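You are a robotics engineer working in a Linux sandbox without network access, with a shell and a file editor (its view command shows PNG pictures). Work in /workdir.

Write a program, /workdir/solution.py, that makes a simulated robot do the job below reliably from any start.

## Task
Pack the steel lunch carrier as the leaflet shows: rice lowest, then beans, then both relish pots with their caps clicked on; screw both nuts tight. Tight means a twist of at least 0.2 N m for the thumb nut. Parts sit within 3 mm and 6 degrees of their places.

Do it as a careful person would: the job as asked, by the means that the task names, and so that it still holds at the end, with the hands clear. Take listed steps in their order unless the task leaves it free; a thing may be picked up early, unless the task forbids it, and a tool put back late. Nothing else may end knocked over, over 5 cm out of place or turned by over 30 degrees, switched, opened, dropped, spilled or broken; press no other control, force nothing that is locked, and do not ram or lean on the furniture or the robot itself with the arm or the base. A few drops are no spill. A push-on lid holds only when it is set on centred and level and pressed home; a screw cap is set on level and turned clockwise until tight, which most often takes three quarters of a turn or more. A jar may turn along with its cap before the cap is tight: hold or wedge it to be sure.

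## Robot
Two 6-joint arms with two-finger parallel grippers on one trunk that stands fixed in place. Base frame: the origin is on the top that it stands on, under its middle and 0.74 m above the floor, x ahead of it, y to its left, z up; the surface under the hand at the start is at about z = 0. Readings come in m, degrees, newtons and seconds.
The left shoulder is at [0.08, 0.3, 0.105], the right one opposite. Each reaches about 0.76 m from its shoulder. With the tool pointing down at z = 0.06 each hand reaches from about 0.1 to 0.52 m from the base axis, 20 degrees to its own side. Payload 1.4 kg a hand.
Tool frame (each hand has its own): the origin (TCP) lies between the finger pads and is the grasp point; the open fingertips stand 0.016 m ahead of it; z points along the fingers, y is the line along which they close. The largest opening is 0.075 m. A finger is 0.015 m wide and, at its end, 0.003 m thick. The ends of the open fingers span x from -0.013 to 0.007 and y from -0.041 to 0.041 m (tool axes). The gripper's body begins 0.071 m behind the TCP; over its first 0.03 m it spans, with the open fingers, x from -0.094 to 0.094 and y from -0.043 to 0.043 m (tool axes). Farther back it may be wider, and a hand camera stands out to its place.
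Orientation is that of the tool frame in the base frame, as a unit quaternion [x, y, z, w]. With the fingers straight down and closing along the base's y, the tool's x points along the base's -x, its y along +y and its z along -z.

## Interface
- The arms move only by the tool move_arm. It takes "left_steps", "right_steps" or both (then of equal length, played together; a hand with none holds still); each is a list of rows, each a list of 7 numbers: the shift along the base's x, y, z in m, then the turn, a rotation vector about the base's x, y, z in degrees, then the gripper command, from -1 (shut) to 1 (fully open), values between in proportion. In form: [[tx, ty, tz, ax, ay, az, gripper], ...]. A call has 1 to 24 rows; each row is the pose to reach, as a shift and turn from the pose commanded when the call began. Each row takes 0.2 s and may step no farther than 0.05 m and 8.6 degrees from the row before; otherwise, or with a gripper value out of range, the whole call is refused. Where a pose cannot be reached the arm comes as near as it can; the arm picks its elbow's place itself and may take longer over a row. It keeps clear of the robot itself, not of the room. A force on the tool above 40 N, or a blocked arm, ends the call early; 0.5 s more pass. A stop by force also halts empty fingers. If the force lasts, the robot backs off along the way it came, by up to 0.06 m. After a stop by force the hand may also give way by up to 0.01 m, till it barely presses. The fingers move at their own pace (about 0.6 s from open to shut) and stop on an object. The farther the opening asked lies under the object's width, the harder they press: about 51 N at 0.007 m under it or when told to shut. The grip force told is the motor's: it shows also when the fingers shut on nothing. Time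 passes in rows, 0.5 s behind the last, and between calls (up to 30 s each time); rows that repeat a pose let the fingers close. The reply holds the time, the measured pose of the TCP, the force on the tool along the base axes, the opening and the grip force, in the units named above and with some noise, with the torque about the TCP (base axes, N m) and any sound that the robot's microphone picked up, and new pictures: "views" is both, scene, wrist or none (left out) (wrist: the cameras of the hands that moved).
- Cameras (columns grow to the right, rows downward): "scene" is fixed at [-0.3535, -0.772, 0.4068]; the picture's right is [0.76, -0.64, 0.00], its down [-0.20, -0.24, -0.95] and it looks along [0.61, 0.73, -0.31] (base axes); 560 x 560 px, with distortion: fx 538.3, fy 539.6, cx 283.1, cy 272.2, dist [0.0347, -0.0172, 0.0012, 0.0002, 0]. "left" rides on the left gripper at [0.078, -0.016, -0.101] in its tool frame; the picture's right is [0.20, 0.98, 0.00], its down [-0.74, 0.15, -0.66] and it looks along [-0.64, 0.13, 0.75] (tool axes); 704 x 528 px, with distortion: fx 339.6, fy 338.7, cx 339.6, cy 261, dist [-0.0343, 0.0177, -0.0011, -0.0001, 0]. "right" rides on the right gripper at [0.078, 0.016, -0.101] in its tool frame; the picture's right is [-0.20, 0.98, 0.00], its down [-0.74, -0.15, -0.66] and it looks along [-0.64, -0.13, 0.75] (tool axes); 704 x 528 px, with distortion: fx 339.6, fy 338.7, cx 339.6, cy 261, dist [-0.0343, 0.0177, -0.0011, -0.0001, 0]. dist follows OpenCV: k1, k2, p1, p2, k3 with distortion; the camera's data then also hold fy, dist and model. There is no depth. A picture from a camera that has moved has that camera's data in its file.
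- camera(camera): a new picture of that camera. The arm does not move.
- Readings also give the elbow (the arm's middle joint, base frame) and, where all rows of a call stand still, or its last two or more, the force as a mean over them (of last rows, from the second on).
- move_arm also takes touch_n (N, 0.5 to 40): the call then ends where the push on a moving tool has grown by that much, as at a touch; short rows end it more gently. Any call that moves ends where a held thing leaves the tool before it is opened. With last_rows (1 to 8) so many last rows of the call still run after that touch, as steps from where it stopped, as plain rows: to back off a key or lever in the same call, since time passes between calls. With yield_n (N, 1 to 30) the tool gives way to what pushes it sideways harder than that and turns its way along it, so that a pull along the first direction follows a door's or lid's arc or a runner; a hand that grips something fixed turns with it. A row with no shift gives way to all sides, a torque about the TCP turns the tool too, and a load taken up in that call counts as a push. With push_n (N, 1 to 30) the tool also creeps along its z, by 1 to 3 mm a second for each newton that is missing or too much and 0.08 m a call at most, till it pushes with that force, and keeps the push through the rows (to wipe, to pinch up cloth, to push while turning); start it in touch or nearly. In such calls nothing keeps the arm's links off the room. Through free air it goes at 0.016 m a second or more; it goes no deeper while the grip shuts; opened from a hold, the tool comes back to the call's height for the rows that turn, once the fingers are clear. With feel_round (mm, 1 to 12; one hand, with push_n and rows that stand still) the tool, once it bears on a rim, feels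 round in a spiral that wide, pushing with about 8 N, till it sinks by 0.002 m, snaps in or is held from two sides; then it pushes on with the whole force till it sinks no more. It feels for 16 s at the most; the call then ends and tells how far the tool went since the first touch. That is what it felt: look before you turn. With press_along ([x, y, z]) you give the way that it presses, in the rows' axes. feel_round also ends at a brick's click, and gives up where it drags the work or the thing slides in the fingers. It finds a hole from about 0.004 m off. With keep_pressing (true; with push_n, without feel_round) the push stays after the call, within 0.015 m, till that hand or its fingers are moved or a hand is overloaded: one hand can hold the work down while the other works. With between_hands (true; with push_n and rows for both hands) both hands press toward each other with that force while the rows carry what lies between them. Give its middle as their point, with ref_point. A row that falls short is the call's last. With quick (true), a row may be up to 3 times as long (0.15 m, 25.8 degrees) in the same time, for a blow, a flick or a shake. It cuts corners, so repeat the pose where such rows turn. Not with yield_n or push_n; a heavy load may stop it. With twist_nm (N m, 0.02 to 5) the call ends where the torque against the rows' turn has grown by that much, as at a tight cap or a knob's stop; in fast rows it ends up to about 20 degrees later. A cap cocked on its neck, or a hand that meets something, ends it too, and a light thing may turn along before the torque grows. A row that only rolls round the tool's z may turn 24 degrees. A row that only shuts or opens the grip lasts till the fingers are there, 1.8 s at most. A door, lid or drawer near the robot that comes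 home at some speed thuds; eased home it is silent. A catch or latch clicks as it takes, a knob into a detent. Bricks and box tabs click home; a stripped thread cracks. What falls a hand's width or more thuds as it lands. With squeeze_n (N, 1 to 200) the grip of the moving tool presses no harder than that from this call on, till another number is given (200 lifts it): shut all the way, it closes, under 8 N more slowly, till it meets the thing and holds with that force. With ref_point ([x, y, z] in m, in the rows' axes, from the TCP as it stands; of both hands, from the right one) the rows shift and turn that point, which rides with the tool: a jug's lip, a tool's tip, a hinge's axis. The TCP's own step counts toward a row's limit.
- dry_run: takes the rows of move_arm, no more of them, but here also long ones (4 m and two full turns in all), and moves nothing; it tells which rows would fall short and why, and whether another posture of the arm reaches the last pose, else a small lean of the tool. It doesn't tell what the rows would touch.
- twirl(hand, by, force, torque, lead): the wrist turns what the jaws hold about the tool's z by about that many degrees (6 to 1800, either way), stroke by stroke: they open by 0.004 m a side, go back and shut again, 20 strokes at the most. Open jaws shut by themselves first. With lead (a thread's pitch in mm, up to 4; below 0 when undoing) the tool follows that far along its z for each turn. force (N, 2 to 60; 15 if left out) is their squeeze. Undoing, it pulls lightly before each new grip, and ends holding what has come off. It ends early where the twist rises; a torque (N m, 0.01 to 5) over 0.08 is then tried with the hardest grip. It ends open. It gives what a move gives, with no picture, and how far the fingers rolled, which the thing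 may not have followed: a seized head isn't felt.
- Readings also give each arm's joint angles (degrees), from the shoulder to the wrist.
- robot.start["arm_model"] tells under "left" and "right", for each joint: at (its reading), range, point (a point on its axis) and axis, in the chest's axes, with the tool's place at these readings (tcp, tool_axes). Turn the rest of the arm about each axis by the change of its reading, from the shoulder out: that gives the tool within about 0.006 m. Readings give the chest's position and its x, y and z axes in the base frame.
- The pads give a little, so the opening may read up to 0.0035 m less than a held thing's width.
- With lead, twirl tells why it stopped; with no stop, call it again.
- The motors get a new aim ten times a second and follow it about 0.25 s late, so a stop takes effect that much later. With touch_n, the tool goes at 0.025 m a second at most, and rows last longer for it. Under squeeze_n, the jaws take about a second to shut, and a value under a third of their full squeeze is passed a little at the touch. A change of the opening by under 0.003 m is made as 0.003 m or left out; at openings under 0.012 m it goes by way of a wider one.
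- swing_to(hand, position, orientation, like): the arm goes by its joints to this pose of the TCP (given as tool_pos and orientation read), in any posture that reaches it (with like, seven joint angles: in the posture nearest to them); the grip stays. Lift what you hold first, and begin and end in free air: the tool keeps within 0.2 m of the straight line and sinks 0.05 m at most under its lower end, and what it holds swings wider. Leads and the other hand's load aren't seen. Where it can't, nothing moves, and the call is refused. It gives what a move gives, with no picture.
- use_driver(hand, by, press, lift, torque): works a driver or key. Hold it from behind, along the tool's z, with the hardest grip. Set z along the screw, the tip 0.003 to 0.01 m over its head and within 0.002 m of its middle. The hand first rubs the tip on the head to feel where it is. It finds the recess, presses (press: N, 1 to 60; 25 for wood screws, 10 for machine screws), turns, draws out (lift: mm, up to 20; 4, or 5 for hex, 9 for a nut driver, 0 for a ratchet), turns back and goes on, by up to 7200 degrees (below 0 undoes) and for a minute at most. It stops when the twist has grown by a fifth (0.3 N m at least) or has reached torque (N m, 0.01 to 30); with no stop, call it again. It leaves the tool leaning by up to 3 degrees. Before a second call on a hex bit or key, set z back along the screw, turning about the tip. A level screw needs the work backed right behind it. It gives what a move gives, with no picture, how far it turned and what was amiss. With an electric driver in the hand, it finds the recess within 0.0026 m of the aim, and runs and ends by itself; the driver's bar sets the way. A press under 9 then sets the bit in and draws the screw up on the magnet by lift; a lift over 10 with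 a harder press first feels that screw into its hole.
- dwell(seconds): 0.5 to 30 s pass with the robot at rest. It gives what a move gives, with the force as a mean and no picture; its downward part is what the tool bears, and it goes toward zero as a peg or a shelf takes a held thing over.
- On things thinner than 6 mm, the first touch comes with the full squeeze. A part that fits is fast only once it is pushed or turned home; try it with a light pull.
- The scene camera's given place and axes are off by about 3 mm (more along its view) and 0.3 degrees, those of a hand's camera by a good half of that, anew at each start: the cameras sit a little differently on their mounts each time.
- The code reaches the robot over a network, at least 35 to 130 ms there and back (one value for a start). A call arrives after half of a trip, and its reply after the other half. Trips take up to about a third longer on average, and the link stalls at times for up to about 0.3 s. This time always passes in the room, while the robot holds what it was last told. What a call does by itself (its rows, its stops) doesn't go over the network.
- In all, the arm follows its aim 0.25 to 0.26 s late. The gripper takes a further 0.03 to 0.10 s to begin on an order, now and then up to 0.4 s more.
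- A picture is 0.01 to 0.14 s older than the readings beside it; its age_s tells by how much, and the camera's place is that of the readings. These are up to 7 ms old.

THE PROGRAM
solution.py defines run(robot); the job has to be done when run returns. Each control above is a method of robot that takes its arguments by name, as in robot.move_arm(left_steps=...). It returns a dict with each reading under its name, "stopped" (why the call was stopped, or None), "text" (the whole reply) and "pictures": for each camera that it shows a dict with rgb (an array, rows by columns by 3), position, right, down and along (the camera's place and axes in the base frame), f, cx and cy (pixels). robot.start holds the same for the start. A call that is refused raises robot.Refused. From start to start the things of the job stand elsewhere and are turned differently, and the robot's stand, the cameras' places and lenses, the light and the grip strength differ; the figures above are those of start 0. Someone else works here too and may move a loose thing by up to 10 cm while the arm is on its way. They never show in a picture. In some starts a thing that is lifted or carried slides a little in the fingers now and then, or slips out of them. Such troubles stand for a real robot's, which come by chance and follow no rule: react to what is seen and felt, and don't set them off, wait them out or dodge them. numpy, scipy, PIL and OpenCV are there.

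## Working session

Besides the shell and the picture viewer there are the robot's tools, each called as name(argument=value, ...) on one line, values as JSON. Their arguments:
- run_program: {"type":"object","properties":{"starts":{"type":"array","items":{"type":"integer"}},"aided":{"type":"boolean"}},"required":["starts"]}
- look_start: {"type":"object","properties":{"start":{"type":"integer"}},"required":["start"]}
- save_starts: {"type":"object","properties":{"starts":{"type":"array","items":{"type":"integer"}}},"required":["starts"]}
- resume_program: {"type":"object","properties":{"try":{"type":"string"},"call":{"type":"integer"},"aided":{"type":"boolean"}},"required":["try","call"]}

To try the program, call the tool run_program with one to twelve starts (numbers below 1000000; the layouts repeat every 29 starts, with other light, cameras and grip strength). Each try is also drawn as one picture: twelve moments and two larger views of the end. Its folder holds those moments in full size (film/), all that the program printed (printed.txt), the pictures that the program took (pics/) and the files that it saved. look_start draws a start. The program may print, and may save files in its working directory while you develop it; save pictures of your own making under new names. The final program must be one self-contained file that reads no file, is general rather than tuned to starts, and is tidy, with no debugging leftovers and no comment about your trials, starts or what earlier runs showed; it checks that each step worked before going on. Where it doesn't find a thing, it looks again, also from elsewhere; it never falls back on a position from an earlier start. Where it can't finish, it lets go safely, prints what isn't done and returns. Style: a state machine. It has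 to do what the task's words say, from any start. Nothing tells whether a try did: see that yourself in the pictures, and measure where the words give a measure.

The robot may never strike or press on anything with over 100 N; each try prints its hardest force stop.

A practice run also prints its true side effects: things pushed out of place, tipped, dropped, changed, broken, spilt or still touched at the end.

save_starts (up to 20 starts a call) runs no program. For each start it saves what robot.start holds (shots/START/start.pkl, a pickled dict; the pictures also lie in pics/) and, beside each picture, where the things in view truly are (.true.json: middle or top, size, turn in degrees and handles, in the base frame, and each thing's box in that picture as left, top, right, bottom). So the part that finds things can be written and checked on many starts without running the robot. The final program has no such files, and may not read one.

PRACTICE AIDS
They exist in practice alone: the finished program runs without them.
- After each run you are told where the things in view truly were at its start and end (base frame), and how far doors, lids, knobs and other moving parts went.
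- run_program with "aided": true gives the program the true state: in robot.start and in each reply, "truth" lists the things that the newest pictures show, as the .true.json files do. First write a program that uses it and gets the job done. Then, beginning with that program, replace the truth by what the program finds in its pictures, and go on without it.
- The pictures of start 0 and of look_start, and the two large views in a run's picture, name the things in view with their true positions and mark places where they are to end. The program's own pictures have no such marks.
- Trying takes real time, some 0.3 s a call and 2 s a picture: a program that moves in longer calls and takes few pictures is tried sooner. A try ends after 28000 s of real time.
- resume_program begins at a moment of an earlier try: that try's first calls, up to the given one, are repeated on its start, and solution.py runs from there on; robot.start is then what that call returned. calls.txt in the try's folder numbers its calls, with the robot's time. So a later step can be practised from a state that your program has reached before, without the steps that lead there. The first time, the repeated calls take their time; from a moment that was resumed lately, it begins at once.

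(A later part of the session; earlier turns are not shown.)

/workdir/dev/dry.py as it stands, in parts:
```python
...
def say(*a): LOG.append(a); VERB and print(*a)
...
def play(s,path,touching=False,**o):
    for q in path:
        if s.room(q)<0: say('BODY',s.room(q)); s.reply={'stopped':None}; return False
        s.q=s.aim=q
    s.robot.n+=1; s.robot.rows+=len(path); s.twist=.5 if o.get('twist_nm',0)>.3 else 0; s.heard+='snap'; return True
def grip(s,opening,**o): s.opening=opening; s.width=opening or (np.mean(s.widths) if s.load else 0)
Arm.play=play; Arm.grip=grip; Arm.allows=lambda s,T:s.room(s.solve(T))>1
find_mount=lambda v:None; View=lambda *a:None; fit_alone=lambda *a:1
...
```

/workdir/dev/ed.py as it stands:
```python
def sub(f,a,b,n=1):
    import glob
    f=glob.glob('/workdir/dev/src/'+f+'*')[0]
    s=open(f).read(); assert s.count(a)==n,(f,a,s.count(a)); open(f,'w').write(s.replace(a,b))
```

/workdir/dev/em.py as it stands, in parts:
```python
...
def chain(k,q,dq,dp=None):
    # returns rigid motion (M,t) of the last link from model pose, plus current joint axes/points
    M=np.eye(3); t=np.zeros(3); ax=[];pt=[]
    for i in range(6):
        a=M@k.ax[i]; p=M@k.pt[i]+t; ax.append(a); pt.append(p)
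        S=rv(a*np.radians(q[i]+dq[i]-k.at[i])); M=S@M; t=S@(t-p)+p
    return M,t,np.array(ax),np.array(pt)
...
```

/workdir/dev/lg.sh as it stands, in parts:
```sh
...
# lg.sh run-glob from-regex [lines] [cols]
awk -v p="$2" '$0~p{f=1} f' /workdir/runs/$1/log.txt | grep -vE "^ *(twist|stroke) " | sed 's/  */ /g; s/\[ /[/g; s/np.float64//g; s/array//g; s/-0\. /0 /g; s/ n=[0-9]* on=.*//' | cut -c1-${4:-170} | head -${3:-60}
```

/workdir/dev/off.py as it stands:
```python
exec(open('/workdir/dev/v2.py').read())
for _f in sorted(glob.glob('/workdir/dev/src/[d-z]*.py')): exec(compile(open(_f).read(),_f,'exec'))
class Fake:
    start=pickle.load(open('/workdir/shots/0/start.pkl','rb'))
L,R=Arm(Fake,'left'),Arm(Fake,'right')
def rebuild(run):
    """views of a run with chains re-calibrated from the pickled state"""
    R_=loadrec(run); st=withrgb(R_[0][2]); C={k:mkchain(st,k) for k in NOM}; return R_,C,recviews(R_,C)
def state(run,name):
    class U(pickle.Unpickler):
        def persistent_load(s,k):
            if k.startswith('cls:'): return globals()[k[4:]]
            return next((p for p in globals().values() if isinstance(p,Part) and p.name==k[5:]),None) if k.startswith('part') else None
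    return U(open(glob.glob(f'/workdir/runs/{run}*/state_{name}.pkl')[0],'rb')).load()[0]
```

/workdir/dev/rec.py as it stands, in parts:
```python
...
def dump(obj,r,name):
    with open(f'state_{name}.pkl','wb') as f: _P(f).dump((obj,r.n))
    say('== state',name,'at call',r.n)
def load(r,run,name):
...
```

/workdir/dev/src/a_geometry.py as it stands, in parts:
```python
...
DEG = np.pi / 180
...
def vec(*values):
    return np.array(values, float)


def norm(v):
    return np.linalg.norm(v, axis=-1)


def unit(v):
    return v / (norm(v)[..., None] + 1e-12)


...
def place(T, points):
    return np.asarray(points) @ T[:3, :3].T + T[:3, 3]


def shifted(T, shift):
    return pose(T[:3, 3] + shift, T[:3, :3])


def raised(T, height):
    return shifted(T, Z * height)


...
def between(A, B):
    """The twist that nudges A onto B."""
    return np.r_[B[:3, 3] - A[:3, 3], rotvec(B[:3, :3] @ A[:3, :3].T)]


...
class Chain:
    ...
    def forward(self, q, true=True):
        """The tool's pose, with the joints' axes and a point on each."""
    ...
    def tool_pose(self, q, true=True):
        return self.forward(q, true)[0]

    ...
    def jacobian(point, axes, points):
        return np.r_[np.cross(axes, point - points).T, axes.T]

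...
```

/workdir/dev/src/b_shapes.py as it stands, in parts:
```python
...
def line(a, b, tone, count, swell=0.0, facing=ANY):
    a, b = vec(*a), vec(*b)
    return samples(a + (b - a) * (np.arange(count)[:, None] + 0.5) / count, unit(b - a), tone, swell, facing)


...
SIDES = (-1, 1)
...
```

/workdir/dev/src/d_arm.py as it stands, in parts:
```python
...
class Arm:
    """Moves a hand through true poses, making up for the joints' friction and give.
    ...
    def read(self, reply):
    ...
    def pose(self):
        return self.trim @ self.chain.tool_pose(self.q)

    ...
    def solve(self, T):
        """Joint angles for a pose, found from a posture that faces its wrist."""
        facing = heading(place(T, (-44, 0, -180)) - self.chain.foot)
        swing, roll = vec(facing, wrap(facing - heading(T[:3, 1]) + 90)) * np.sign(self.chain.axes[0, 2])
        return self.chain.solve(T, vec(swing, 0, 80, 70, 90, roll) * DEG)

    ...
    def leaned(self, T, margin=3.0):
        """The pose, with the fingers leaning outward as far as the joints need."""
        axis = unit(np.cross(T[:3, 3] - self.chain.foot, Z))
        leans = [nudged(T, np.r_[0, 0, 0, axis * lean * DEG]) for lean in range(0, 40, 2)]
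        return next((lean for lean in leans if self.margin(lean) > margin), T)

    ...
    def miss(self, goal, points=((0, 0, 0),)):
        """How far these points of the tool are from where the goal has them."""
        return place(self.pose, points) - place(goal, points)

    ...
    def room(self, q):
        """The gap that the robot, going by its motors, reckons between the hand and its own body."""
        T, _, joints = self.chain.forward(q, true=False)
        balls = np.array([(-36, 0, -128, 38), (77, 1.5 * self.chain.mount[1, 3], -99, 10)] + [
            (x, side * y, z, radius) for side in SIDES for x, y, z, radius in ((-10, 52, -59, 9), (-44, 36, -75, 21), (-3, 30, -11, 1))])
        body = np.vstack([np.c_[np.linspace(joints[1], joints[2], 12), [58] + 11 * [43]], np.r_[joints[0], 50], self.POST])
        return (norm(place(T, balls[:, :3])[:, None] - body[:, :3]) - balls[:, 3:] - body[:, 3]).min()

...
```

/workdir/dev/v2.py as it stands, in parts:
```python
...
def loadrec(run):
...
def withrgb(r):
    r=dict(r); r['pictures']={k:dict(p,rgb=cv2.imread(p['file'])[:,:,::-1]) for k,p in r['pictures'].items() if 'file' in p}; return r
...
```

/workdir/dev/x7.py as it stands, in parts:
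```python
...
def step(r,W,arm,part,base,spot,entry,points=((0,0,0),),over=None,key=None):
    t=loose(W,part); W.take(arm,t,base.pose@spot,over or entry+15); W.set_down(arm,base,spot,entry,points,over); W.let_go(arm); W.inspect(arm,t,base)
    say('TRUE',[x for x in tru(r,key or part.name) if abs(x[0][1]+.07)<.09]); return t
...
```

View /tmp/m.png

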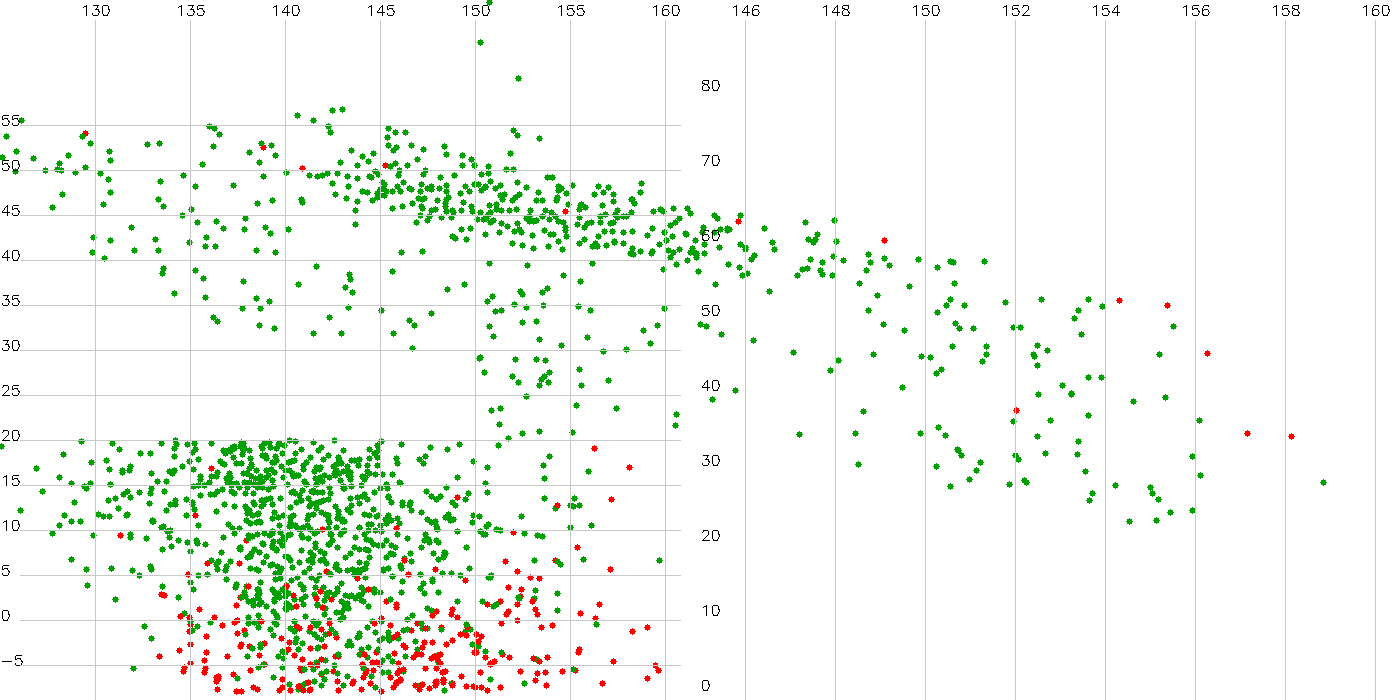

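```bash
cd /workdir/dev; cat > roomfit.py <<'EOF'
exec(open('/workdir/dev/off.py').read())
import re
from scipy.optimize import minimize
D=pickle.load(open('/workdir/runs/036_start3/dry.pkl','rb'))+pickle.load(open('/workdir/runs/025_start3/dry.pkl','rb'))
bad=np.array(['fall short' in d[5] for d in D]); Q=np.array([d[3] for d in D]); short=np.array([float((re.findall(r'short by ([\d.]+) m',d[5])+['0'])[0])*1000 for d in D])
A=Arm(type('F',(),{'start':pickle.load(open('/workdir/shots/3/start.pkl','rb'))}),'right')
old=np.array([A.room(q) for q in Q]); keep=old>-25; Q,bad,short,old=Q[keep],bad[keep],short[keep],old[keep]
for i in np.argsort(-old*bad)[:22]: print(round(old[i]),short[i],(Q[i]/DEG).round())
F=[A.chain.forward(q,false) for q in Q for false in [False]]
T=np.array([f[0] for f in F]); AX=np.array([f[1] for f in F]); P=np.array([f[2] for f in F])
pickle.dump((T,AX,P,Q,bad,short,old),open('/tmp/room.pkl','wb'))
EOF
python3 roomfit.py
```

```text
19 7.0 [ 67. -48. 156.  45. 119.  44.]
17 40.0 [ 49. -48. 158.  34. 104.  20.]
17 3.0 [-69. -17. 136.  70.  84.  34.]
14 7.0 [   4.  -37.  149.   60.  108. -115.]
13 13.0 [ 24. -45. 157.  34. 102.  17.]
13 53.0 [ 53. -47. 154.  52. 105.  36.]
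12 11.0 [-82. -11. 135.  72.  78.  35.]
10 88.0 [-83. -39. 146.  62.  54. -73.]
10 14.0 [-66. -13. 142.  64.  83.  30.]
10 11.0 [ 36. -45. 152.  37. 101.  15.]
9 9.0 [ 68.  -6. 131.  74.  98. -22.]
9 15.0 [ 70. -16. 138.  70.  97. -31.]
8 6.0 [-21. -44. 155.  51.  52. -64.]
7 7.0 [ -36.  -30.  146.   63.   93. -111.]
7 7.0 [-49. -39. 154.  40.  63. -45.]
7 11.0 [  9. -34. 152.  34.  93.   6.]
6 27.0 [ 49. -12. 136.  66.  89.   3.]
6 7.0 [ 19. -11. 138.  69.  88.   7.]
6 7.0 [-56. -33. 148.  55.  95.  24.]
6 15.0 [ 22. -43. 157.  28.  88.  -3.]
5 12.0 [ 22. -47. 152.  57. 102.  32.]
5 5.0 [ 31. -32. 142.  43.  90.   0.]
```

```bash
cd /workdir/dev; cat > roomfit2.py <<'EOF'
import pickle,numpy as np
from scipy.optimize import minimize
np.set_printoptions(precision=1,suppress=True,linewidth=200)
T,AX,P,Q,bad,short,old=pickle.load(open('/tmp/room.pkl','rb'))
u=lambda v:v/np.linalg.norm(v,axis=-1)[...,None]
# frames: tool, link after joint 5, link after joint 4
F5=np.stack([AX[:,4],np.cross(AX[:,5],AX[:,4]),AX[:,5]],-1); F4=np.stack([AX[:,4],AX[:,3],np.cross(AX[:,4],AX[:,3])],-1)
UP=u(P[:,2]-P[:,1]); FU=np.stack([np.cross(AX[:,1],UP),AX[:,1],UP],-1); F1=np.stack([np.cross(AX[:,1],AX[:,0]),AX[:,1],AX[:,0]],-1)
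def balls(x):
    c=[T[:,:3,3]+T[:,:3,:3]@b[:3] for b in x['h']]+[T[:,:3,3]+T[:,:3,:3]@(b[:3]*[1,s,1]) for b in x['s'] for s in (1,-1)]+[P[:,5]+F5@b[:3] for b in x['w']]
    return np.stack(c,1),np.r_[x['h'][:,3],np.repeat(x['s'][:,3],2),x['w'][:,3]]
def gaps(x):
    c,r=balls(x); out=[]
    for (o,F),b in zip(((P[:,1],FU),(P[:,1],FU),(P[:,0],F1)),x['b']):
        l=np.einsum('nkj,nji->nki',c-o[:,None],F); d=l-[b[0],0,0]; d[...,2]-=np.clip(l[...,2],b[1],b[2]); out.append(np.linalg.norm(d,axis=-1)-r-b[3])
    out.append(np.linalg.norm(c[...,:2],axis=-1)-r-26)
    return np.stack(out,-1)
x0=dict(h=np.array([(-36,0,-128,38),(77,24,-99,10),(50,10,-110,5.)]),s=np.array([(-10,52,-59,9),(-44,36,-75,21),(-3,30,-11,1),(-80,40,-65,5.)]),w=np.array([(0,0,0,30.),(40,0,0,25),(-40,0,0,25)]),b=np.array([(0,0,264,43),(0,0,5,58),(0,-30,0,50.)]))
ks=list(x0); flat=np.concatenate([x0[k].ravel() for k in ks])
def un(v):
    o={};i=0
    for k in ks: n=x0[k].size; o[k]=v[i:i+n].reshape(x0[k].shape); i+=n
    return o
def room(x,t=1.):
    g=gaps(x).reshape(len(Q),-1); m=g.min(1); return m-t*np.log(np.exp(-(g-m[:,None])/t).sum(1))
def loss(v,s):
    m=room(un(v),s/2); z=np.where(bad,m,-m)/s
    return (np.logaddexp(0,z)*np.where(bad,2,1)).sum()+(((v-flat)/15)**2).sum()*.5
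v=flat
for s in (4,2,1.2):
    v=minimize(loss,v,args=(s,),method='L-BFGS-B',options=dict(maxiter=70)).x; m=room(un(v),.01)
    print(s,'err',((m>0)==bad).sum(),'worst bad',np.sort(m[bad])[-8:],'worst good',np.sort(m[~bad])[:8],flush=True)
print('old err',((old>0)==bad).sum(),len(bad),bad.sum())
for k,a in un(v).items(): print(k,a.round().tolist())
g=gaps(un(v)); from collections import Counter
print(Counter(tuple(map(int,np.unravel_index(a.argmin(),a.shape))) for a in g[bad]))
pickle.dump(un(v),open('/tmp/roomx.pkl','wb'))
EOF
time python3 roomfit2.py
```

```text
4 err 108 worst bad [ 8.1  8.4  9.5 10.3 10.7 12.1 15.4 19.2] worst good [-10.3  -8.8  -8.7  -7.8  -7.3  -7.1  -6.9  -6. ]
2 err 107 worst bad [ 6.2  8.3  8.3  8.7  8.7  8.9 14.2 17.8] worst good [-8.5 -6.1 -5.9 -5.8 -5.8 -5.1 -5.1 -5. ]
1.2 err 109 worst bad [ 6.4  7.5  8.2  8.3  8.5  8.6 14.  17.4] worst good [-10.4  -6.1  -5.7  -5.4  -5.1  -5.1  -4.7  -4.6]
old err 203 1387 402
h [[-37.0, 2.0, -127.0, 36.0], [70.0, 21.0, -115.0, 14.0], [57.0, 8.0, -129.0, 9.0]]
s [[-3.0, 51.0, -70.0, 4.0], [-54.0, 36.0, -72.0, 18.0], [-3.0, 30.0, -11.0, 1.0], [-81.0, 45.0, -83.0, 7.0]]
w [[0.0, 0.0, 0.0, 30.0], [53.0, -15.0, -46.0, 19.0], [-40.0, 0.0, 0.0, 25.0]]
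b [[5.0, 5.0, 264.0, 47.0], [14.0, 3.0, 28.0, 48.0], [0.0, -30.0, 0.0, 50.0]]
Counter({(1, 1): 124, (4, 1): 75, (3, 1): 60, (2, 1): 47, (1, 0): 30, (5, 1): 15, (6, 1): 15, (9, 1): 11, (0, 1): 11, (12, 1): 8, (10, 1): 4, (2, 0): 2})
real	1m50.681s
user	1m41.452s
sys	0m11.567s
```

```bash
cd /workdir; t(){ grep -B$3 -A$4 "TROUBLE.*$2" runs/035_start$1/log.txt | sed 's/  */ /g; s/\[ /[/g; s/np.float64//g; s/array//g; s/-0\. /0 /g; s/ n=[0-9]* on=.*//' | cut -c1-150; echo ------; }; t 1 "cap" 14 12; t 20 fork 16 12; t 7 "bar is not" 8 14;  t 7 "nut does not" 13 11; t 7 "spoon does" 15 10; t 7 "fork is" 3 12
```

```text
 shut 36.5 17.4 [0.02 -0.56 -0.66 -0.24 -0.03 0.17]
 load [0.95, 0.89] 2 [0.13 0.12 0.48 -0.15 -0.53 0.07] 36.5
> carry 239
 carry 7.16
 load [1.06, 1.0] 2 [-0.07 -0.04 0.07 0.17 -0.06 0.03] 36.5
 carrier 0.68 235 [0.02 -0.23 -0.07] [-0.11 1.06 -1.19 0.49 -0.06 0.17]
 carrier 0.56 230 [0.47 -1.31 -0.38] [-0.07 0.18 -1.27 0.46 -0.15 0.01]
 base [0.27 -0.11 -0.01 0 0. 0 ]
> line_up 242
 set [0.45 -0.09 0.23]
> lower 246
 push [1.48 2.46 6.83] [-1.1 -1.1 4.3]
 push [0.93 2.09 6.75] [-0.4 -0.7 3.3]
 down 0 [-0.24 1.43 5.87] [0.5 2.2 5.5]
TROUBLE the cap of the left relish pot does not go home 249
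> back_off 249
> carry 250
 carry 7.61
 load [1.06, 1.0] 2 [-0.04 0.01 0 -0.01 0. 0.01] 36.5
 carrier 0.66 233 [-0.04 -0.21 0.13] [0.19 0.98 -1.93 1.03 -0.38 -0.3 ]
 carrier 0.54 232 [-0.73 -0.96 0.57] [0.1 0.13 -1.92 1.03 -0.33 -0.01]
 base [-0.16 -0.2 0 0. 0 0. ]
> line_up 253
 set [-0.18 0.4 0.38]
> lower 255
 push [0.31 1.07 2.43] [0.1 1. 2.3]
 push [-0.08 0.35 2.3 ] [-0.1 0.5 3.7]
------
 suited [(5.5, 22), (5.5, 30), ((4.6), 15), ((-0.2), 8)]
 grasp fork 8.75 [328.92 -409.29 8. ] pitch 22.0 yaw -74.0
> pick 696
 loose 0.72 [0.08 0.64 0. 0 0. -8.13] [-0.02 -0.16 -0.24 0.03 -0.22 0.01]
 shut 1.2 54.8 [0.19 0.93 -0.62 0.07 -0.32 -0.07]
 load [0.81, 0.79] 2 [-0.09 0.8 -0.13 0.31 0.02 0. ] 1.2
> carry 705
 carry 8.33
 load [0.77, 0.76] 2 [-0.44 -0.05 0.19 -0.03 0.29 0 ] 1.2
 carrier 0.47 561 [-0.04 0.05 -0.05] [0.16 -0.22 0.66 -0.18 -0.15 0.1 ]
 carrier 0.35 560 [0.05 0.31 -0.18] [-0.01 -0.04 0.69 -0.19 -0.15 0. ]
 base [-0.03 -0.03 0 0 0 -0.04]
> line_up 709
 set [0.27 -0.04 0.76]
> lower 714
 down 27.4 [0.78 0.53 12.9 ] [0.7 -0.4 8.3]
TROUBLE the fork does not go in 715
> back_off 715
> carry 716
 carry 7.81
 load [0.78, 0.79] 2 [-0.46 -0.54 1.13 -0.24 0.41 0 ] 1.2
 carrier 0.48 563 [-0.01 -0.02 -0.05] [0.06 0.09 0.59 -0.12 -0.12 0.11]
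 carrier 0.36 565 [0.17 -0.11 -0.2 ] [-0.02 0.02 0.62 -0.15 -0.12 0. ]
 base [-0.03 -0.01 0 0 0 -0.03]
> line_up 719
 set [0.08 0.5 0.16]
> lower 723
 down 27.4 [-0.88 -1.64 -0.31] [2.1 1.1 3.3]
 down 7.4 [-1.43 -2.02 -0.32] [-0.9 -0.4 -0.6]
------
> start_over 323
> choose 324
 suited [(5.5, 28), (5.5, 35), ((3.7), 20)]
 grasp carrying bar 8.6 [310.77 -257.31 7.97] pitch 28.0 yaw 90.06
> pick 324
 loose 0.83 [0.06 -0.82 0. 0. 0 -0.06] [-0.01 0.2 -0.19 -0.02 0.2 0. ]
 shut 13.3 57.3 [-0.3 -0.1 -0.64 0.08 0.09 -0.05]
 # 331 move_arm stopped in row 5 (right hand): the held thing left the tool; the commanded pose is now the measured one
TROUBLE the carrying bar is not in the fingers 331
> seek 331
> look_round 333
 found carrying bar 0 8.0 [309.17 -258.13 8.04] 89.49 0.62
> start_over 335
> choose 335
 suited [(5.5, 28), (5.5, 35), ((3.7), 20)]
 grasp carrying bar 8.14 [309.17 -258.13 8.04] pitch 28.0 yaw -90.51
> pick 335
 loose 0.78 [0.01 1.83 0. 0. 0.01 -0.04] [0 -0.46 -0.38 -0.13 -0.57 0.01]
 shut 13.3 56.8 [0.31 -0.45 -0.02 -0.17 -0.02 -0.38]
 load [0.83, 0.82] 4 [-0.39 -0.48 0.1 0.26 0.48 0.07] 13.3
> carry 345
 carry 8.83
 narrow [6. 4. 8. 0.]
------
 load [0.98, 0.94] 2 [-0.02 -0.07 -0.07 0.08 0.07 -0.01] 25.5
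> carry 374
 carry 0
 load [0.95, 0.94] 2 [-0.05 0.03 -0.02 -0.05 -0.04 0 ] 25.5
 carrier 0.49 146 [0.22 0.11 0.06] [-1. -0.49 -1.02 0.01 -0.17 -0.1 ]
 carrier 0.34 139 [1.04 0.49 0.27] [-0.15 -0.07 -1.09 0.04 -0.18 0. ]
 base [-0.05 0 0 0. 0 0.02]
> line_up 378
 set [0.95 -0.32 -0.19]
> lower 383
 push [0.73 1.4 5. ] [0. 0.4 5.7]
 push [1.01 1.17 4.9 ] [1. 1.1 4.2]
 down 0 [1.2 0.81 4.51] [1.1 1.3 8.7]
TROUBLE the left thumb nut does not go home 386
> back_off 386
> carry 387
 carry 0
 load [1.0, 0.94] 2 [0.03 0.02 -0.02 -0.02 -0.02 -0.01] 25.5
 carrier 0.46 142 [0.14 0.12 0.04] [-0.66 -0.54 -1.16 -0.03 -0.23 -0.06]
 carrier 0.33 133 [0.8 0.56 0.17] [-0.11 -0.08 -1.23 0.03 -0.28 0. ]
 base [-0.03 0. 0 0 0 0.01]
> line_up 390
 set [0.21 0.03 -0.66]
> lower 395
 down 0 [0.07 -0.82 -1.17] [0.6 -0.7 0.8]
------
 grasp spoon 7.61 [341.02 -347.44 8.08] pitch 15.0 yaw -89.15
> pick 694
 loose 0.79 [0.6 0.51 0. 0. 0. 3.75] [-0.15 -0.13 -0.33 -0.04 -0.16 -0.01]
 shut 4.1 56.9 [0.51 -0.23 0.47 0.02 0.11 0.07]
 load [0.56, 0.55] 2 [-1.64 -0.04 0.01 0.03 0.48 0 ] 4.1
> carry 703
 carry 4.47
 load [0.8, 0.76] 2 [0.1 -0.86 0.06 -0.37 -0.03 0 ] 4.1
 carrier 0.6 286 [0.06 0.07 0.11] [-0.25 -0.31 -0.44 0.13 -0.2 -0.22]
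 carrier 0.49 286 [0.07 0.14 0.45] [-0.01 -0.02 -0.6 0.17 -0.21 0 ]
 base [-0.01 0.05 0. 0 0 0.01]
> line_up 707
 set [2.8 1.81 0.9 ]
> lower 712
 down 27.4 [1.6 1.48 12.82] [0.8 0.7 7.6]
TROUBLE the spoon does not go in 713
> back_off 713
> carry 714
 carry 4.34
 load [0.77, 0.77] 2 [-0.11 -0.23 0.12 -0.12 0.07 0. ] 4.1
 carrier 0.61 284 [0.11 0.02 0.03] [-0.5 -0.08 -0.67 0.29 -0.05 -0.04]
 carrier 0.48 284 [0.47 0.08 0.13] [-0.07 -0.01 -0.54 0.29 -0.04 0. ]
 base [0. 0.03 0. 0. 0 0 ]
> line_up 717
 set [0.04 -0.45 0.19]
> lower 722
------
 grasp fork 8.29 [338.86 -396.81 8. ] pitch 15.0 yaw -94.0
> pick 731
 loose 0.46 [-0.55 0.35 0. 0 -0.01 2.57] [0.14 -0.09 -0.01 0.17 1.01 0.01]
TROUBLE the fork is not where it was 735
> seek 735
> look_round 735
 found fork 0 8.0 [341.46 -397.31 8.01] -77.19 0.72
> start_over 737
> choose 737
 suited [(5.5, 15), (5.5, 22), (5.5, 30), ((0.6), 8)]
 grasp fork 8.74 [341.46 -397.31 8.01] pitch 15.0 yaw -77.19
> pick 737
 loose 0.77 [0.04 0.54 0. 0 0. -10.29] [-0.01 -0.14 -0.39 0.03 -0.1 0.01]
 shut 1.1 57.1 [0.22 0.06 0.21 0.39 0.02 -0.18]
 load [0.79, 0.85] 2 [-0.64 1.5 1.78 0.65 0.23 0 ] 1.1
> carry 746
------
```

```bash
cd /workdir; for s in 20 1 7; do grep -E "^  set" runs/035_start$s/log.txt | sed 's/  */ /g; s/\[ /[/g; s/set//' | tr '\n' ' '; echo; done; cat > /tmp/s.py <<'EOF'
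exec(open('/workdir/dev/off.py').read())
R_=loadrec('035_start7'); A=Arm(type('F',(),{'start':withrgb(R_[0][2])}),'right')
last=None
for i in range(705,714):
    n,kw,d=R_[i]
    if 'right_width' not in d: continue
    A.read(d); q=A.motors
    if 'right_steps' in kw:
        tw=np.array(kw['right_steps'][-1][:6])*[1e3,1e3,1e3,DEG,DEG,DEG]; T,ax,pt=A.chain.forward(q,False)
        print(i,len(kw['right_steps']),'cmd dq',np.linalg.solve(A.chain.jacobian(T[:3,3],ax,pt),tw)/DEG,'dq',(q-last)/DEG,'q',q/DEG)
    last=q
EOF
python3 /tmp/s.py
```

```text
  [0.19 0.1 -0.02 -0.09 0.11 0.3 ]   [-0.16 -0.3 -0.58]   [-0.37 0.28 -0.21 -0.47 0.28 0.17]   [0.21 0.18 -0.37]   [-0.69 -0.34 -0.11 -1.36 -0.33 0.33]   [-0.01 0.45 0.07]   [0.28 -0.06 0.41]   [0.29 -0.1 0.41]   [-0. -0.07 0.17]   [-0.91 -0.19 1.43]   [-0.11 -0.1 0.24 -0.24 -0.09 -0.15]   [0.24 -0.11 0.43]   [0.52 -0.14 0.22]   [-0.1 -0.32 -0.18]   [0.27 -0.04 0.76]   [0.08 0.5 0.16] 
  [0.47 -0.84 0.01 0.33 -0.84 -0.01]   [0.22 0.16 -0.87]   [-0.56 -0.61 0.55 -0.92 -0.62 1.15]   [-0.12 -0.14 0.85]   [0.35 -0.25 -0.09 0.09 -0.25 0.02]   [-0.2 -0.32 -0.53]   [0.8 0.2 -0.08]   [0.45 -0.09 0.23]   [-0.18 0.4 0.38]   [-0.09 -0.31 -0.12]   [-0.44 -0.15 -0.33]   [-0.28 -0.2 0.16 -0.17 -0.2 -0.18]   [0.28 0.33 0.24]   [-0.12 -0.15 0.29]   [-0.9 -1.04 0.78]   [-0.4 1.21 0.89] 
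  [0.11 -0.16 -0.44 -0.01 -0.15 -0.45]   [-0.29 -0.35 -0.81]   [0.06 0.14 0.27 0.16 0.13 0.46]   [0.38 -0.04 0.54]   [-0.4 0.82 -1.13 -0.65 0.84 -1.68]   [0.18 0.1 0.44]   [-0.67 -0.5 0. ]   [-0.56 0.01 0.33]   [-0.07 -0. -0.21]   [-0.6 0.89 -2.64]   [-0.31 0.34 -0.35 -0.47 0.35 0.04]   [0.95 -0.32 -0.19]   [0.21 0.03 -0.66]   [-0.98 0.08 -0.33]   [2.8 1.81 0.9 ]   [0.04 -0.45 0.19]   [-0.43 -0.02 -0.08] Traceback (most recent call last):
  File "/tmp/s.py", line 10, in <module>
    print(i,len(kw['right_steps']),'cmd dq',np.linalg.solve(A.chain.jacobian(T[:3,3],ax,pt),tw)/DEG,'dq',(q-last)/DEG,'q',q/DEG)
                                                                                                          ~^~~~~
TypeError: unsupported operand type(s) for -: 'float' and 'NoneType'
```

```bash
cd /workdir; cat > dev/dq.py <<'EOF'
exec(open('/workdir/dev/off.py').read())
R_=loadrec(sys.argv[1]); side=sys.argv[2]; A=Arm(type('F',(),{'start':withrgb(R_[0][2])}),side)
last=None
for i in range(int(sys.argv[3])-3,int(sys.argv[4])+1):
    n,kw,d=R_[i]
    if side+'_width' not in d: continue
    A.read(d); q=A.motors
    if side+'_steps' in kw and last is not None:
        tw=np.array(kw[side+'_steps'][-1][:6])*[1e3,1e3,1e3,DEG,DEG,DEG]; T,ax,pt=A.chain.forward((q+last)/2,False)
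        print(i,len(kw[side+'_steps']),'cmd',np.linalg.solve(A.chain.jacobian(T[:3,3],ax,pt),tw)/DEG,'dq',(q-last)/DEG,'q',(q/DEG).round(1))
    last=q
EOF
python3 dev/dq.py 035_start7 right 708 712 | sed 's/  */ /g'; echo;  python3 dev/dq.py 035_start7 right 379 383 | sed 's/  */ /g'; echo; python3 dev/dq.py 035_start1 right 243 247 | sed 's/  */ /g';echo; python3 dev/dq.py 035_start20 right 710 715 | sed 's/  */ /g'
```

```text
708 4 cmd [-0.16 -0.42 6.61 -4.85 -0.25 0.12] dq [ 0.07 -0.38 6.51 -4.79 -0.29 0.37] q [ 41.9 16.8 72.1 80.1 77.8 -41.4]
709 2 cmd [-0.23 0.48 -0.39 0.54 0.14 -0.42] dq [-0.27 0.34 -0.11 0.32 -0.07 -0.57] q [ 41.6 17.1 72. 80.4 77.7 -41.9]
710 2 cmd [ 0.08 -0.49 0.1 -0.39 0.15 0.46] dq [ 0.15 -0.13 -0.13 -0.25 0.16 0.35] q [ 41.8 17. 71.9 80.2 77.9 -41.6]
711 2 cmd [-0.01 0.26 0.26 0.43 -0.32 -0.39] dq [-0.15 0.19 0.24 0.29 -0.49 -0.18] q [ 41.6 17.2 72.1 80.5 77.4 -41.8]
712 2 cmd [ 0.01 -0.33 -0.39 -0.46 0.61 0.32] dq [-0.03 -0.1 -0.42 -0.4 0.44 -0.05] q [ 41.6 17.1 71.7 80.1 77.9 -41.8]

379 2 cmd [-0.84 1.61 0.01 -0.04 -0.48 -0.9 ] dq [-0.76 1.68 0.11 0. -0.21 -0.75] q [ 51.6 13.3 72.7 84.9 70.6 -60.8]
380 2 cmd [ 0.61 -0.5 -0.24 0.07 0.1 0.34] dq [ 0.51 -0.14 -0.09 -0.05 0.06 0.46] q [ 52.1 13.1 72.6 84.9 70.7 -60.3]
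381 2 cmd [-0.62 0.19 0.19 0.13 -0.14 -0.55] dq [-0.4 0.19 -0.26 0.35 0.05 -0.61] q [ 51.7 13.3 72.4 85.2 70.7 -60.9]
382 2 cmd [ 0.29 -0.28 0.26 -0.54 -0.07 0.45] dq [ 0.07 -0.1 0.13 -0.39 -0.24 0.15] q [ 51.8 13.2 72.5 84.8 70.5 -60.8]
383 2 cmd [ 0. -0.04 0.09 0.47 0.39 0. ] dq [ 0.18 0.14 -0.09 0.34 0.39 0.08] q [ 52. 13.4 72.4 85.2 70.9 -60.7]

243 4 cmd [ 0.54 -0.45 6.4 -5.36 0.77 0.4 ] dq [ 0.41 -0.63 6.36 -4.82 0.3 0.17] q [ 53.2 -14.1 111.9 52.9 73.4 -26.2]
244 2 cmd [-0.63 0.58 0.05 -0.6 0.1 -0.19] dq [-0.4 0.1 0.08 -0.78 0.49 -0.18] q [ 52.8 -14. 112. 52.1 73.9 -26.4]
245 2 cmd [ 0.27 0.07 -0.11 0.47 -0.5 0.26] dq [ 0.11 0.13 0.07 0.1 -0.46 0.26] q [ 52.9 -13.9 112. 52.2 73.4 -26.1]
246 2 cmd [-0. -0.12 -0.14 -0.18 0.44 -0.38] dq [-0.08 0.07 -0.13 0.06 0.3 -0.17] q [ 52.8 -13.8 111.9 52.3 73.7 -26.3]
247 6 cmd [-0.01 -0.56 3.42 -3.16 -0.26 0.15] dq [ 0.24 -1.24 2.53 -3.15 -0.13 0.25] q [ 53. -15. 114.4 49.1 73.6 -26. ]

710 4 cmd [-0.71 -2.19 8.6 -7.21 -0.31 -0.07] dq [-0.59 -1.82 8.44 -6.93 -0.21 -0.34] q [ 29.7 5.1 87.6 75. 70.6 -52.9]
711 2 cmd [ 0.48 0.49 -0.46 0.55 -0.13 0.15] dq [ 0.19 0.12 -0.17 0.36 -0.38 -0.08] q [ 29.8 5.2 87.4 75.4 70.2 -53. ]
712 2 cmd [ 0.02 -0.18 0.01 -0.46 0.41 0.16] dq [ 0.02 0.14 -0.29 0.22 0.25 -0.01] q [ 29.9 5.4 87.1 75.6 70.4 -53. ]
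713 2 cmd [ 0.02 -0.3 0.4 -0.2 -0.41 0.05] dq [-0.01 -0.36 0.39 -0.72 -0.15 0.05] q [ 29.9 5. 87.5 74.9 70.3 -53. ]
714 2 cmd [ 0.03 0.56 -0.41 0.68 0.25 -0.08] dq [ 0.09 -0.05 0. 0.25 0.06 0.05] q [ 30. 4.9 87.5 75.1 70.4 -52.9]
715 7 cmd [ 0.07 -0.91 4.64 -4.11 -0.06 -0.01] dq [ 0.05 -1.52 2.68 -2.25 0.01 -0. ] q [ 30. 3.4 90.2 72.9 70.4 -52.9]
```

```bash
cd /workdir; cat > dev/reg.py <<'EOF'
exec(open('/workdir/dev/off.py').read())
rows=[]
for run in ('035_start1','035_start7','035_start20','034_start0','034_start12'):
    R_=loadrec(run)
    for side in ('left','right'):
        A=Arm(type('F',(),{'start':withrgb(R_[0][2])}),side); last=None; H=[]
        for i,(n,kw,d) in enumerate(R_):
            if side+'_width' not in d: continue
            A.read(d); q=A.motors
            if side+'_steps' in kw and last is not None:
                S=np.array(kw[side+'_steps']); tw=S[-1,:6]*[1e3,1e3,1e3,DEG,DEG,DEG]; T,ax,pt=A.chain.forward((q+last)/2,False)
                c=np.linalg.solve(A.chain.jacobian(T[:3,3],ax,pt),tw)/DEG; H.append((c,(q-last)/DEG,len(S),len(kw),S[-1,6],norm(vec(*d[side+'_contact_force']))))
                if len(H)>2 and len(S)==2 and len(kw)==1 and 0<abs(c).max()<1.2 and H[-1][4]==H[-2][4] and H[-1][5]<4.5 and H[-2][2]<7: rows.append((c,H[-1][1],H[-2][0],H[-2][1]))
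            last=q
c,dq,pc,pd=map(np.array,zip(*rows)); print(len(c))
im=np.full((700,1200,3),255,np.uint8)
for j in range(6):
    o=vec(200+400*(j%3),175+350*(j//3)); cv2.line(im,tuple((o-[190,0]).astype(int)),tuple((o+[190,0]).astype(int)),(0,0,0)); cv2.line(im,tuple((o-[160,-160]).astype(int)),tuple((o+[160,-160]).astype(int)),(180,180,180)); cv2.line(im,tuple((o-[0,170]).astype(int)),tuple((o+[0,170]).astype(int)),(0,0,0))
    s=np.sign(pc[:,j]); big=abs(pd[:,j])>.15
    for x,y,b in zip(c[:,j]*s,dq[:,j]*s,big): cv2.circle(im,tuple((o+vec(x,-y)*200).astype(int)),2,(0,0,255) if b else (255,0,0),-1)
    M=np.c_[c[:,j],np.tanh(c[:,j]/.1),np.tanh(pc[:,j]/.1),np.clip(pc[:,j]-pd[:,j],-.6,.6)]; k=np.linalg.lstsq(M,dq[:,j],rcond=None)[0]; print(j,k,(dq[:,j]-M@k).std(),(dq[:,j]-c[:,j]).std())
cv2.imwrite('/tmp/m.png',im)
EOF
python3 dev/reg.py
```

```text
237
0 [ 0.74 -0.03  0.02  0.23] 0.11513585979639678 0.17220274970341048
1 [ 0.67 -0.01  0.11  0.05] 0.1863247614846254 0.2723507900734215
2 [ 1.07 -0.07  0.19 -0.11] 0.2174637731464487 0.27264887949753763
3 [ 0.92 -0.02  0.2  -0.09] 0.21608825212271485 0.2800823469235509
4 [ 0.71 -0.01  0.05  0.22] 0.16241445703778595 0.20791484376524813
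5 [ 0.76 -0.02  0.05  0.22] 0.15065786033640796 0.19248126260218257
```

View /tmp/m.png

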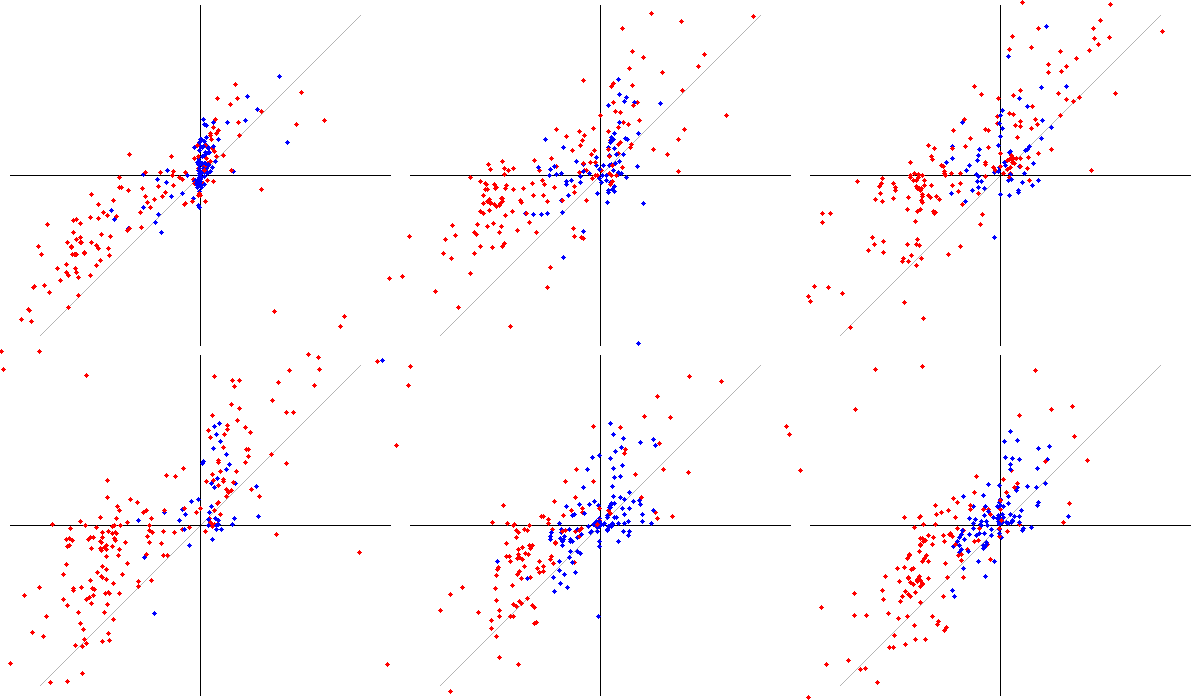

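```bash
cd /workdir/dev; cat > /tmp/e.py <<'EOF'
from ed import sub
sub('d_','''        T, _, joints = self.chain.forward(q, true=False)
        balls = np.array([(-36, 0, -128, 38), (77, 1.5 * self.chain.mount[1, 3], -99, 10)] + [
            (x, side * y, z, radius) for side in SIDES for x, y, z, radius in ((-10, 52, -59, 9), (-44, 36, -75, 21), (-3, 30, -11, 1))])
        body = np.vstack([np.c_[np.linspace(joints[1], joints[2], 12), [58] + 11 * [43]], np.r_[joints[0], 50], self.POST])
        return (norm(place(T, balls[:, :3])[:, None] - body[:, :3]) - balls[:, 3:] - body[:, 3]).min()

    def allows(self, T):
        """Whether the robot itself would take the hand to this pose."""
        q = self.solve(T)
        if self.room(q) > 12:
            return True
        way = [self.chain.tool_pose(stop, true=False) for stop in np.linspace(self.q, q, 5)[1:]]
        return "fall short" not in self.robot.dry_run(**self.rows(way))["text"]
''','''        T, axes, joints = self.chain.forward(q, true=False)
        balls = self.HAND_BALLS * vec(1, np.sign(self.chain.mount[1, 3]), 1, 1)
        up = unit(joints[2] - joints[1])
        upper_arm = joints[1] + self.UPPER_ARM[:, :2] @ np.array([np.cross(axes[1], up), up])
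        body = np.vstack([np.c_[upper_arm, self.UPPER_ARM[:, 2]], np.r_[joints[0], 50], self.POST])
        gaps = norm(place(T, balls[:, :3])[:, None] - body[:, :3]) - balls[:, 3:] - body[:, 3]
        return min(gaps.min(), 2 * (self.ELBOW_STOP - q[2] / DEG))

    def allows(self, T, spare):
        """Whether the robot itself would take the hand down to this pose, and this much nearer to the arm's foot."""
        q = self.solve(T)
        if self.room(q) > 20:
            return True
        stops = [*np.linspace(self.q, self.solve(self.leaned(raised(T, 30), 1)), 5)[1:], q]
        way = [self.chain.tool_pose(stop, true=False) for stop in stops]
        way.append(shifted(way[-1], spare * unit(self.chain.foot - T[:3, 3])))
        return "fall short" not in self.robot.dry_run(**self.rows(way))["text"]
''')
sub('d_','''    BERTHS = (vec(12, 8, 12, 0), vec(6, 4, 8, 0), vec(2, 2, 5, 0))
    POST = np.array([(0, 0, z, 26) for z in range(0, 300, 20)])
''','''    BERTHS = (vec(12, 10, 52, 0), vec(6, 5, 30, 0), vec(2, 2, 5, 0))
    ELBOW_STOP = 154.0
    POST = np.array([(0, 0, z, 26) for z in range(0, 300, 20)])
    UPPER_ARM = np.array([(14, up, 48) for up in (3, 15, 28)] + [(5, up, 47) for up in range(45, 265, 20)])
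    HAND_BALLS = np.array([(-37, 2, -127, 36), (70, 21, -115, 14), (57, 8, -129, 9)] + [
        (x, side * y, z, radius) for side in SIDES
        for x, y, z, radius in ((-3, 51, -70, 4), (-54, 36, -72, 18), (-81, 45, -83, 7), (-3, 30, -11, 1))])
''')
sub('d_','''            needed = [gaps - 2 + 0.3 * max(0, norm((T - end)[:2, 3]) - 15) for end, gaps in ends]''',
'''            needed = [gaps - 2 + vec(0.3, 0.3, 1, 0.3) * max(0, norm((T - end)[:2, 3]) - 15) for end, gaps in ends]''')
sub('d_','''        if not touching:
            error = self.aim - self.q
            self.sag = np.clip(self.sag + error * np.interp(np.abs(error) / DEG, (0.15, 0.6), (0.4, 0.9)), -2 * DEG, 2 * DEG)
            self.aim = self.q
        return True
''','''        if not touching:
            self.learn_sag()
        return True

    def learn_sag(self):
        """Learn from the last miss. A large sag that takes no force means that the robot has cut rows short at a limit."""
        if np.abs(self.sag).max() > DEG and norm(vec(*self.reply[self.side + "_contact_force"])) < 5:
            say('  rebase', self.sag / DEG)  #D
            self.sag = np.zeros(6)
            self.command = self.aimed(self.aim)
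        error = self.aim - self.q
        self.sag = np.clip(self.sag + error * np.interp(np.abs(error) / DEG, (0.15, 0.6), (0.4, 0.9)), -2 * DEG, 2 * DEG)
        self.aim = self.q
''')
sub('d_','''            twist = between(commands[-1], self.chain.tool_pose(q + self.sag + self.lean + (self.DRAG + self.PLAY) * self.way, true=False))
''','''            twist = between(commands[-1], self.aimed(q))
''')
sub('d_','''    def play(self, path''','''    def aimed(self, q):
        """The pose to command for these joint angles."""
        return self.chain.tool_pose(q + self.sag + self.lean + (self.DRAG + self.PLAY) * self.way, true=False)

    def play(self, path''')
sub('g_','arm.room(q) - 2, 1.5','0.6 * arm.room(q), 1.5')
sub('g_','''    for rating, thing, T, hand in sorted(options, key=lambda option: -option[0])[:8]:
        if rating > 0 and arm.allows(T @ hand):''','''    options = sorted(options, key=lambda option: -option[0])[:8]
    for spare, (rating, thing, T, hand) in itertools.product((6, 2), options):
        if rating > -1 and arm.allows(T @ hand, spare):''')
sub('i_','place(arm.hold, step.tips), 4)','place(arm.hold, step.tips), 8)')
EOF
PYTHONPATH=. python3 /tmp/e.py; sed -i 's/Arm.allows=lambda s,T:s.room(s.solve(T))>1/Arm.allows=lambda s,T,k:s.room(s.solve(T))>k-3/; s/s.room(q)<0/s.room(q)<-3/' dry.py; (python3 dry.py 0 1 2 3 4 5 6 7 8 > /tmp/d1.txt 2>&1 & python3 dry.py 9 10 11 12 13 14 15 17 18 > /tmp/d2.txt 2>&1; wait); cat /tmp/d1.txt /tmp/d2.txt | cut -c1-330
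```

```text
0 [191. -81.] -82 55s narrow [] aside 1 arc [125, 125] [] [] {}
1 [213. -73.] -89 57s narrow [6] aside 1 arc [115, 100] [] [] {}
2 [200. -75.] -98 44s narrow [6] aside 0 arc [125, 120] [(-0.0, 'relish pot')] [] {}
3 [184. -67.] -105 51s narrow [6] aside 1 arc [100, 75] [(4.0, 'thumb nut'), (3.5, 'spoon')] [] {}
4 [170. -78.] -88 56s narrow [6, 6] aside 1 arc [120, 55] [] [] {}
5 [227. -81.] -94 56s narrow [] aside 1 arc [] [] [] {'right relish pot: the right relish pot cannot be gripped': 11, 'Not done: right relish pot, cap of the left relish pot, cap of the rig': 1}
6 [191. -82.] -88 47s narrow [] aside 0 arc [120, 120] [(2.0, 'relish pot')] [] {}
7 [239. -82.] -95 51s narrow [] aside 0 arc [110, 110] [] [] {}
8 [210. -79.] -91 53s narrow [6] aside 0 arc [125, 120] [] [] {}
9 [234. -83.] -91 59s narrow [6, 6] aside 1 arc [125, 125] [] [] {}
10 [255. -76.] -77 55s narrow [2] aside 0 arc [125, 125] [] [] {}
11 [199. -76.] -95 52s narrow [] aside 1 arc [105, 85] [] [2.4] {}
12 [199. -79.] -89 53s narrow [6, 6] aside 1 arc [120, 95] [] [] {}
13 [167. -87.] -89 56s narrow [6] aside 1 arc [100, 75] [(4.0, 'relish pot'), (2.0, 'relish pot'), (3.4, 'thumb nut')] [] {}
14 [243. -79.] -80 56s narrow [6] aside 1 arc [125, 120] [] [] {}
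15 [200. -77.] -93 56s narrow [6, 6] aside 1 arc [125, 125] [] [] {}
17 [183. -82.] -95 60s narrow [6] aside 1 arc [110, 85] [(4.0, 'rice tin'), (4.0, 'relish pot')] [] {}
18 [249. -73.] -85 59s narrow [] aside 1 arc [125, 120] [] [] {}
```

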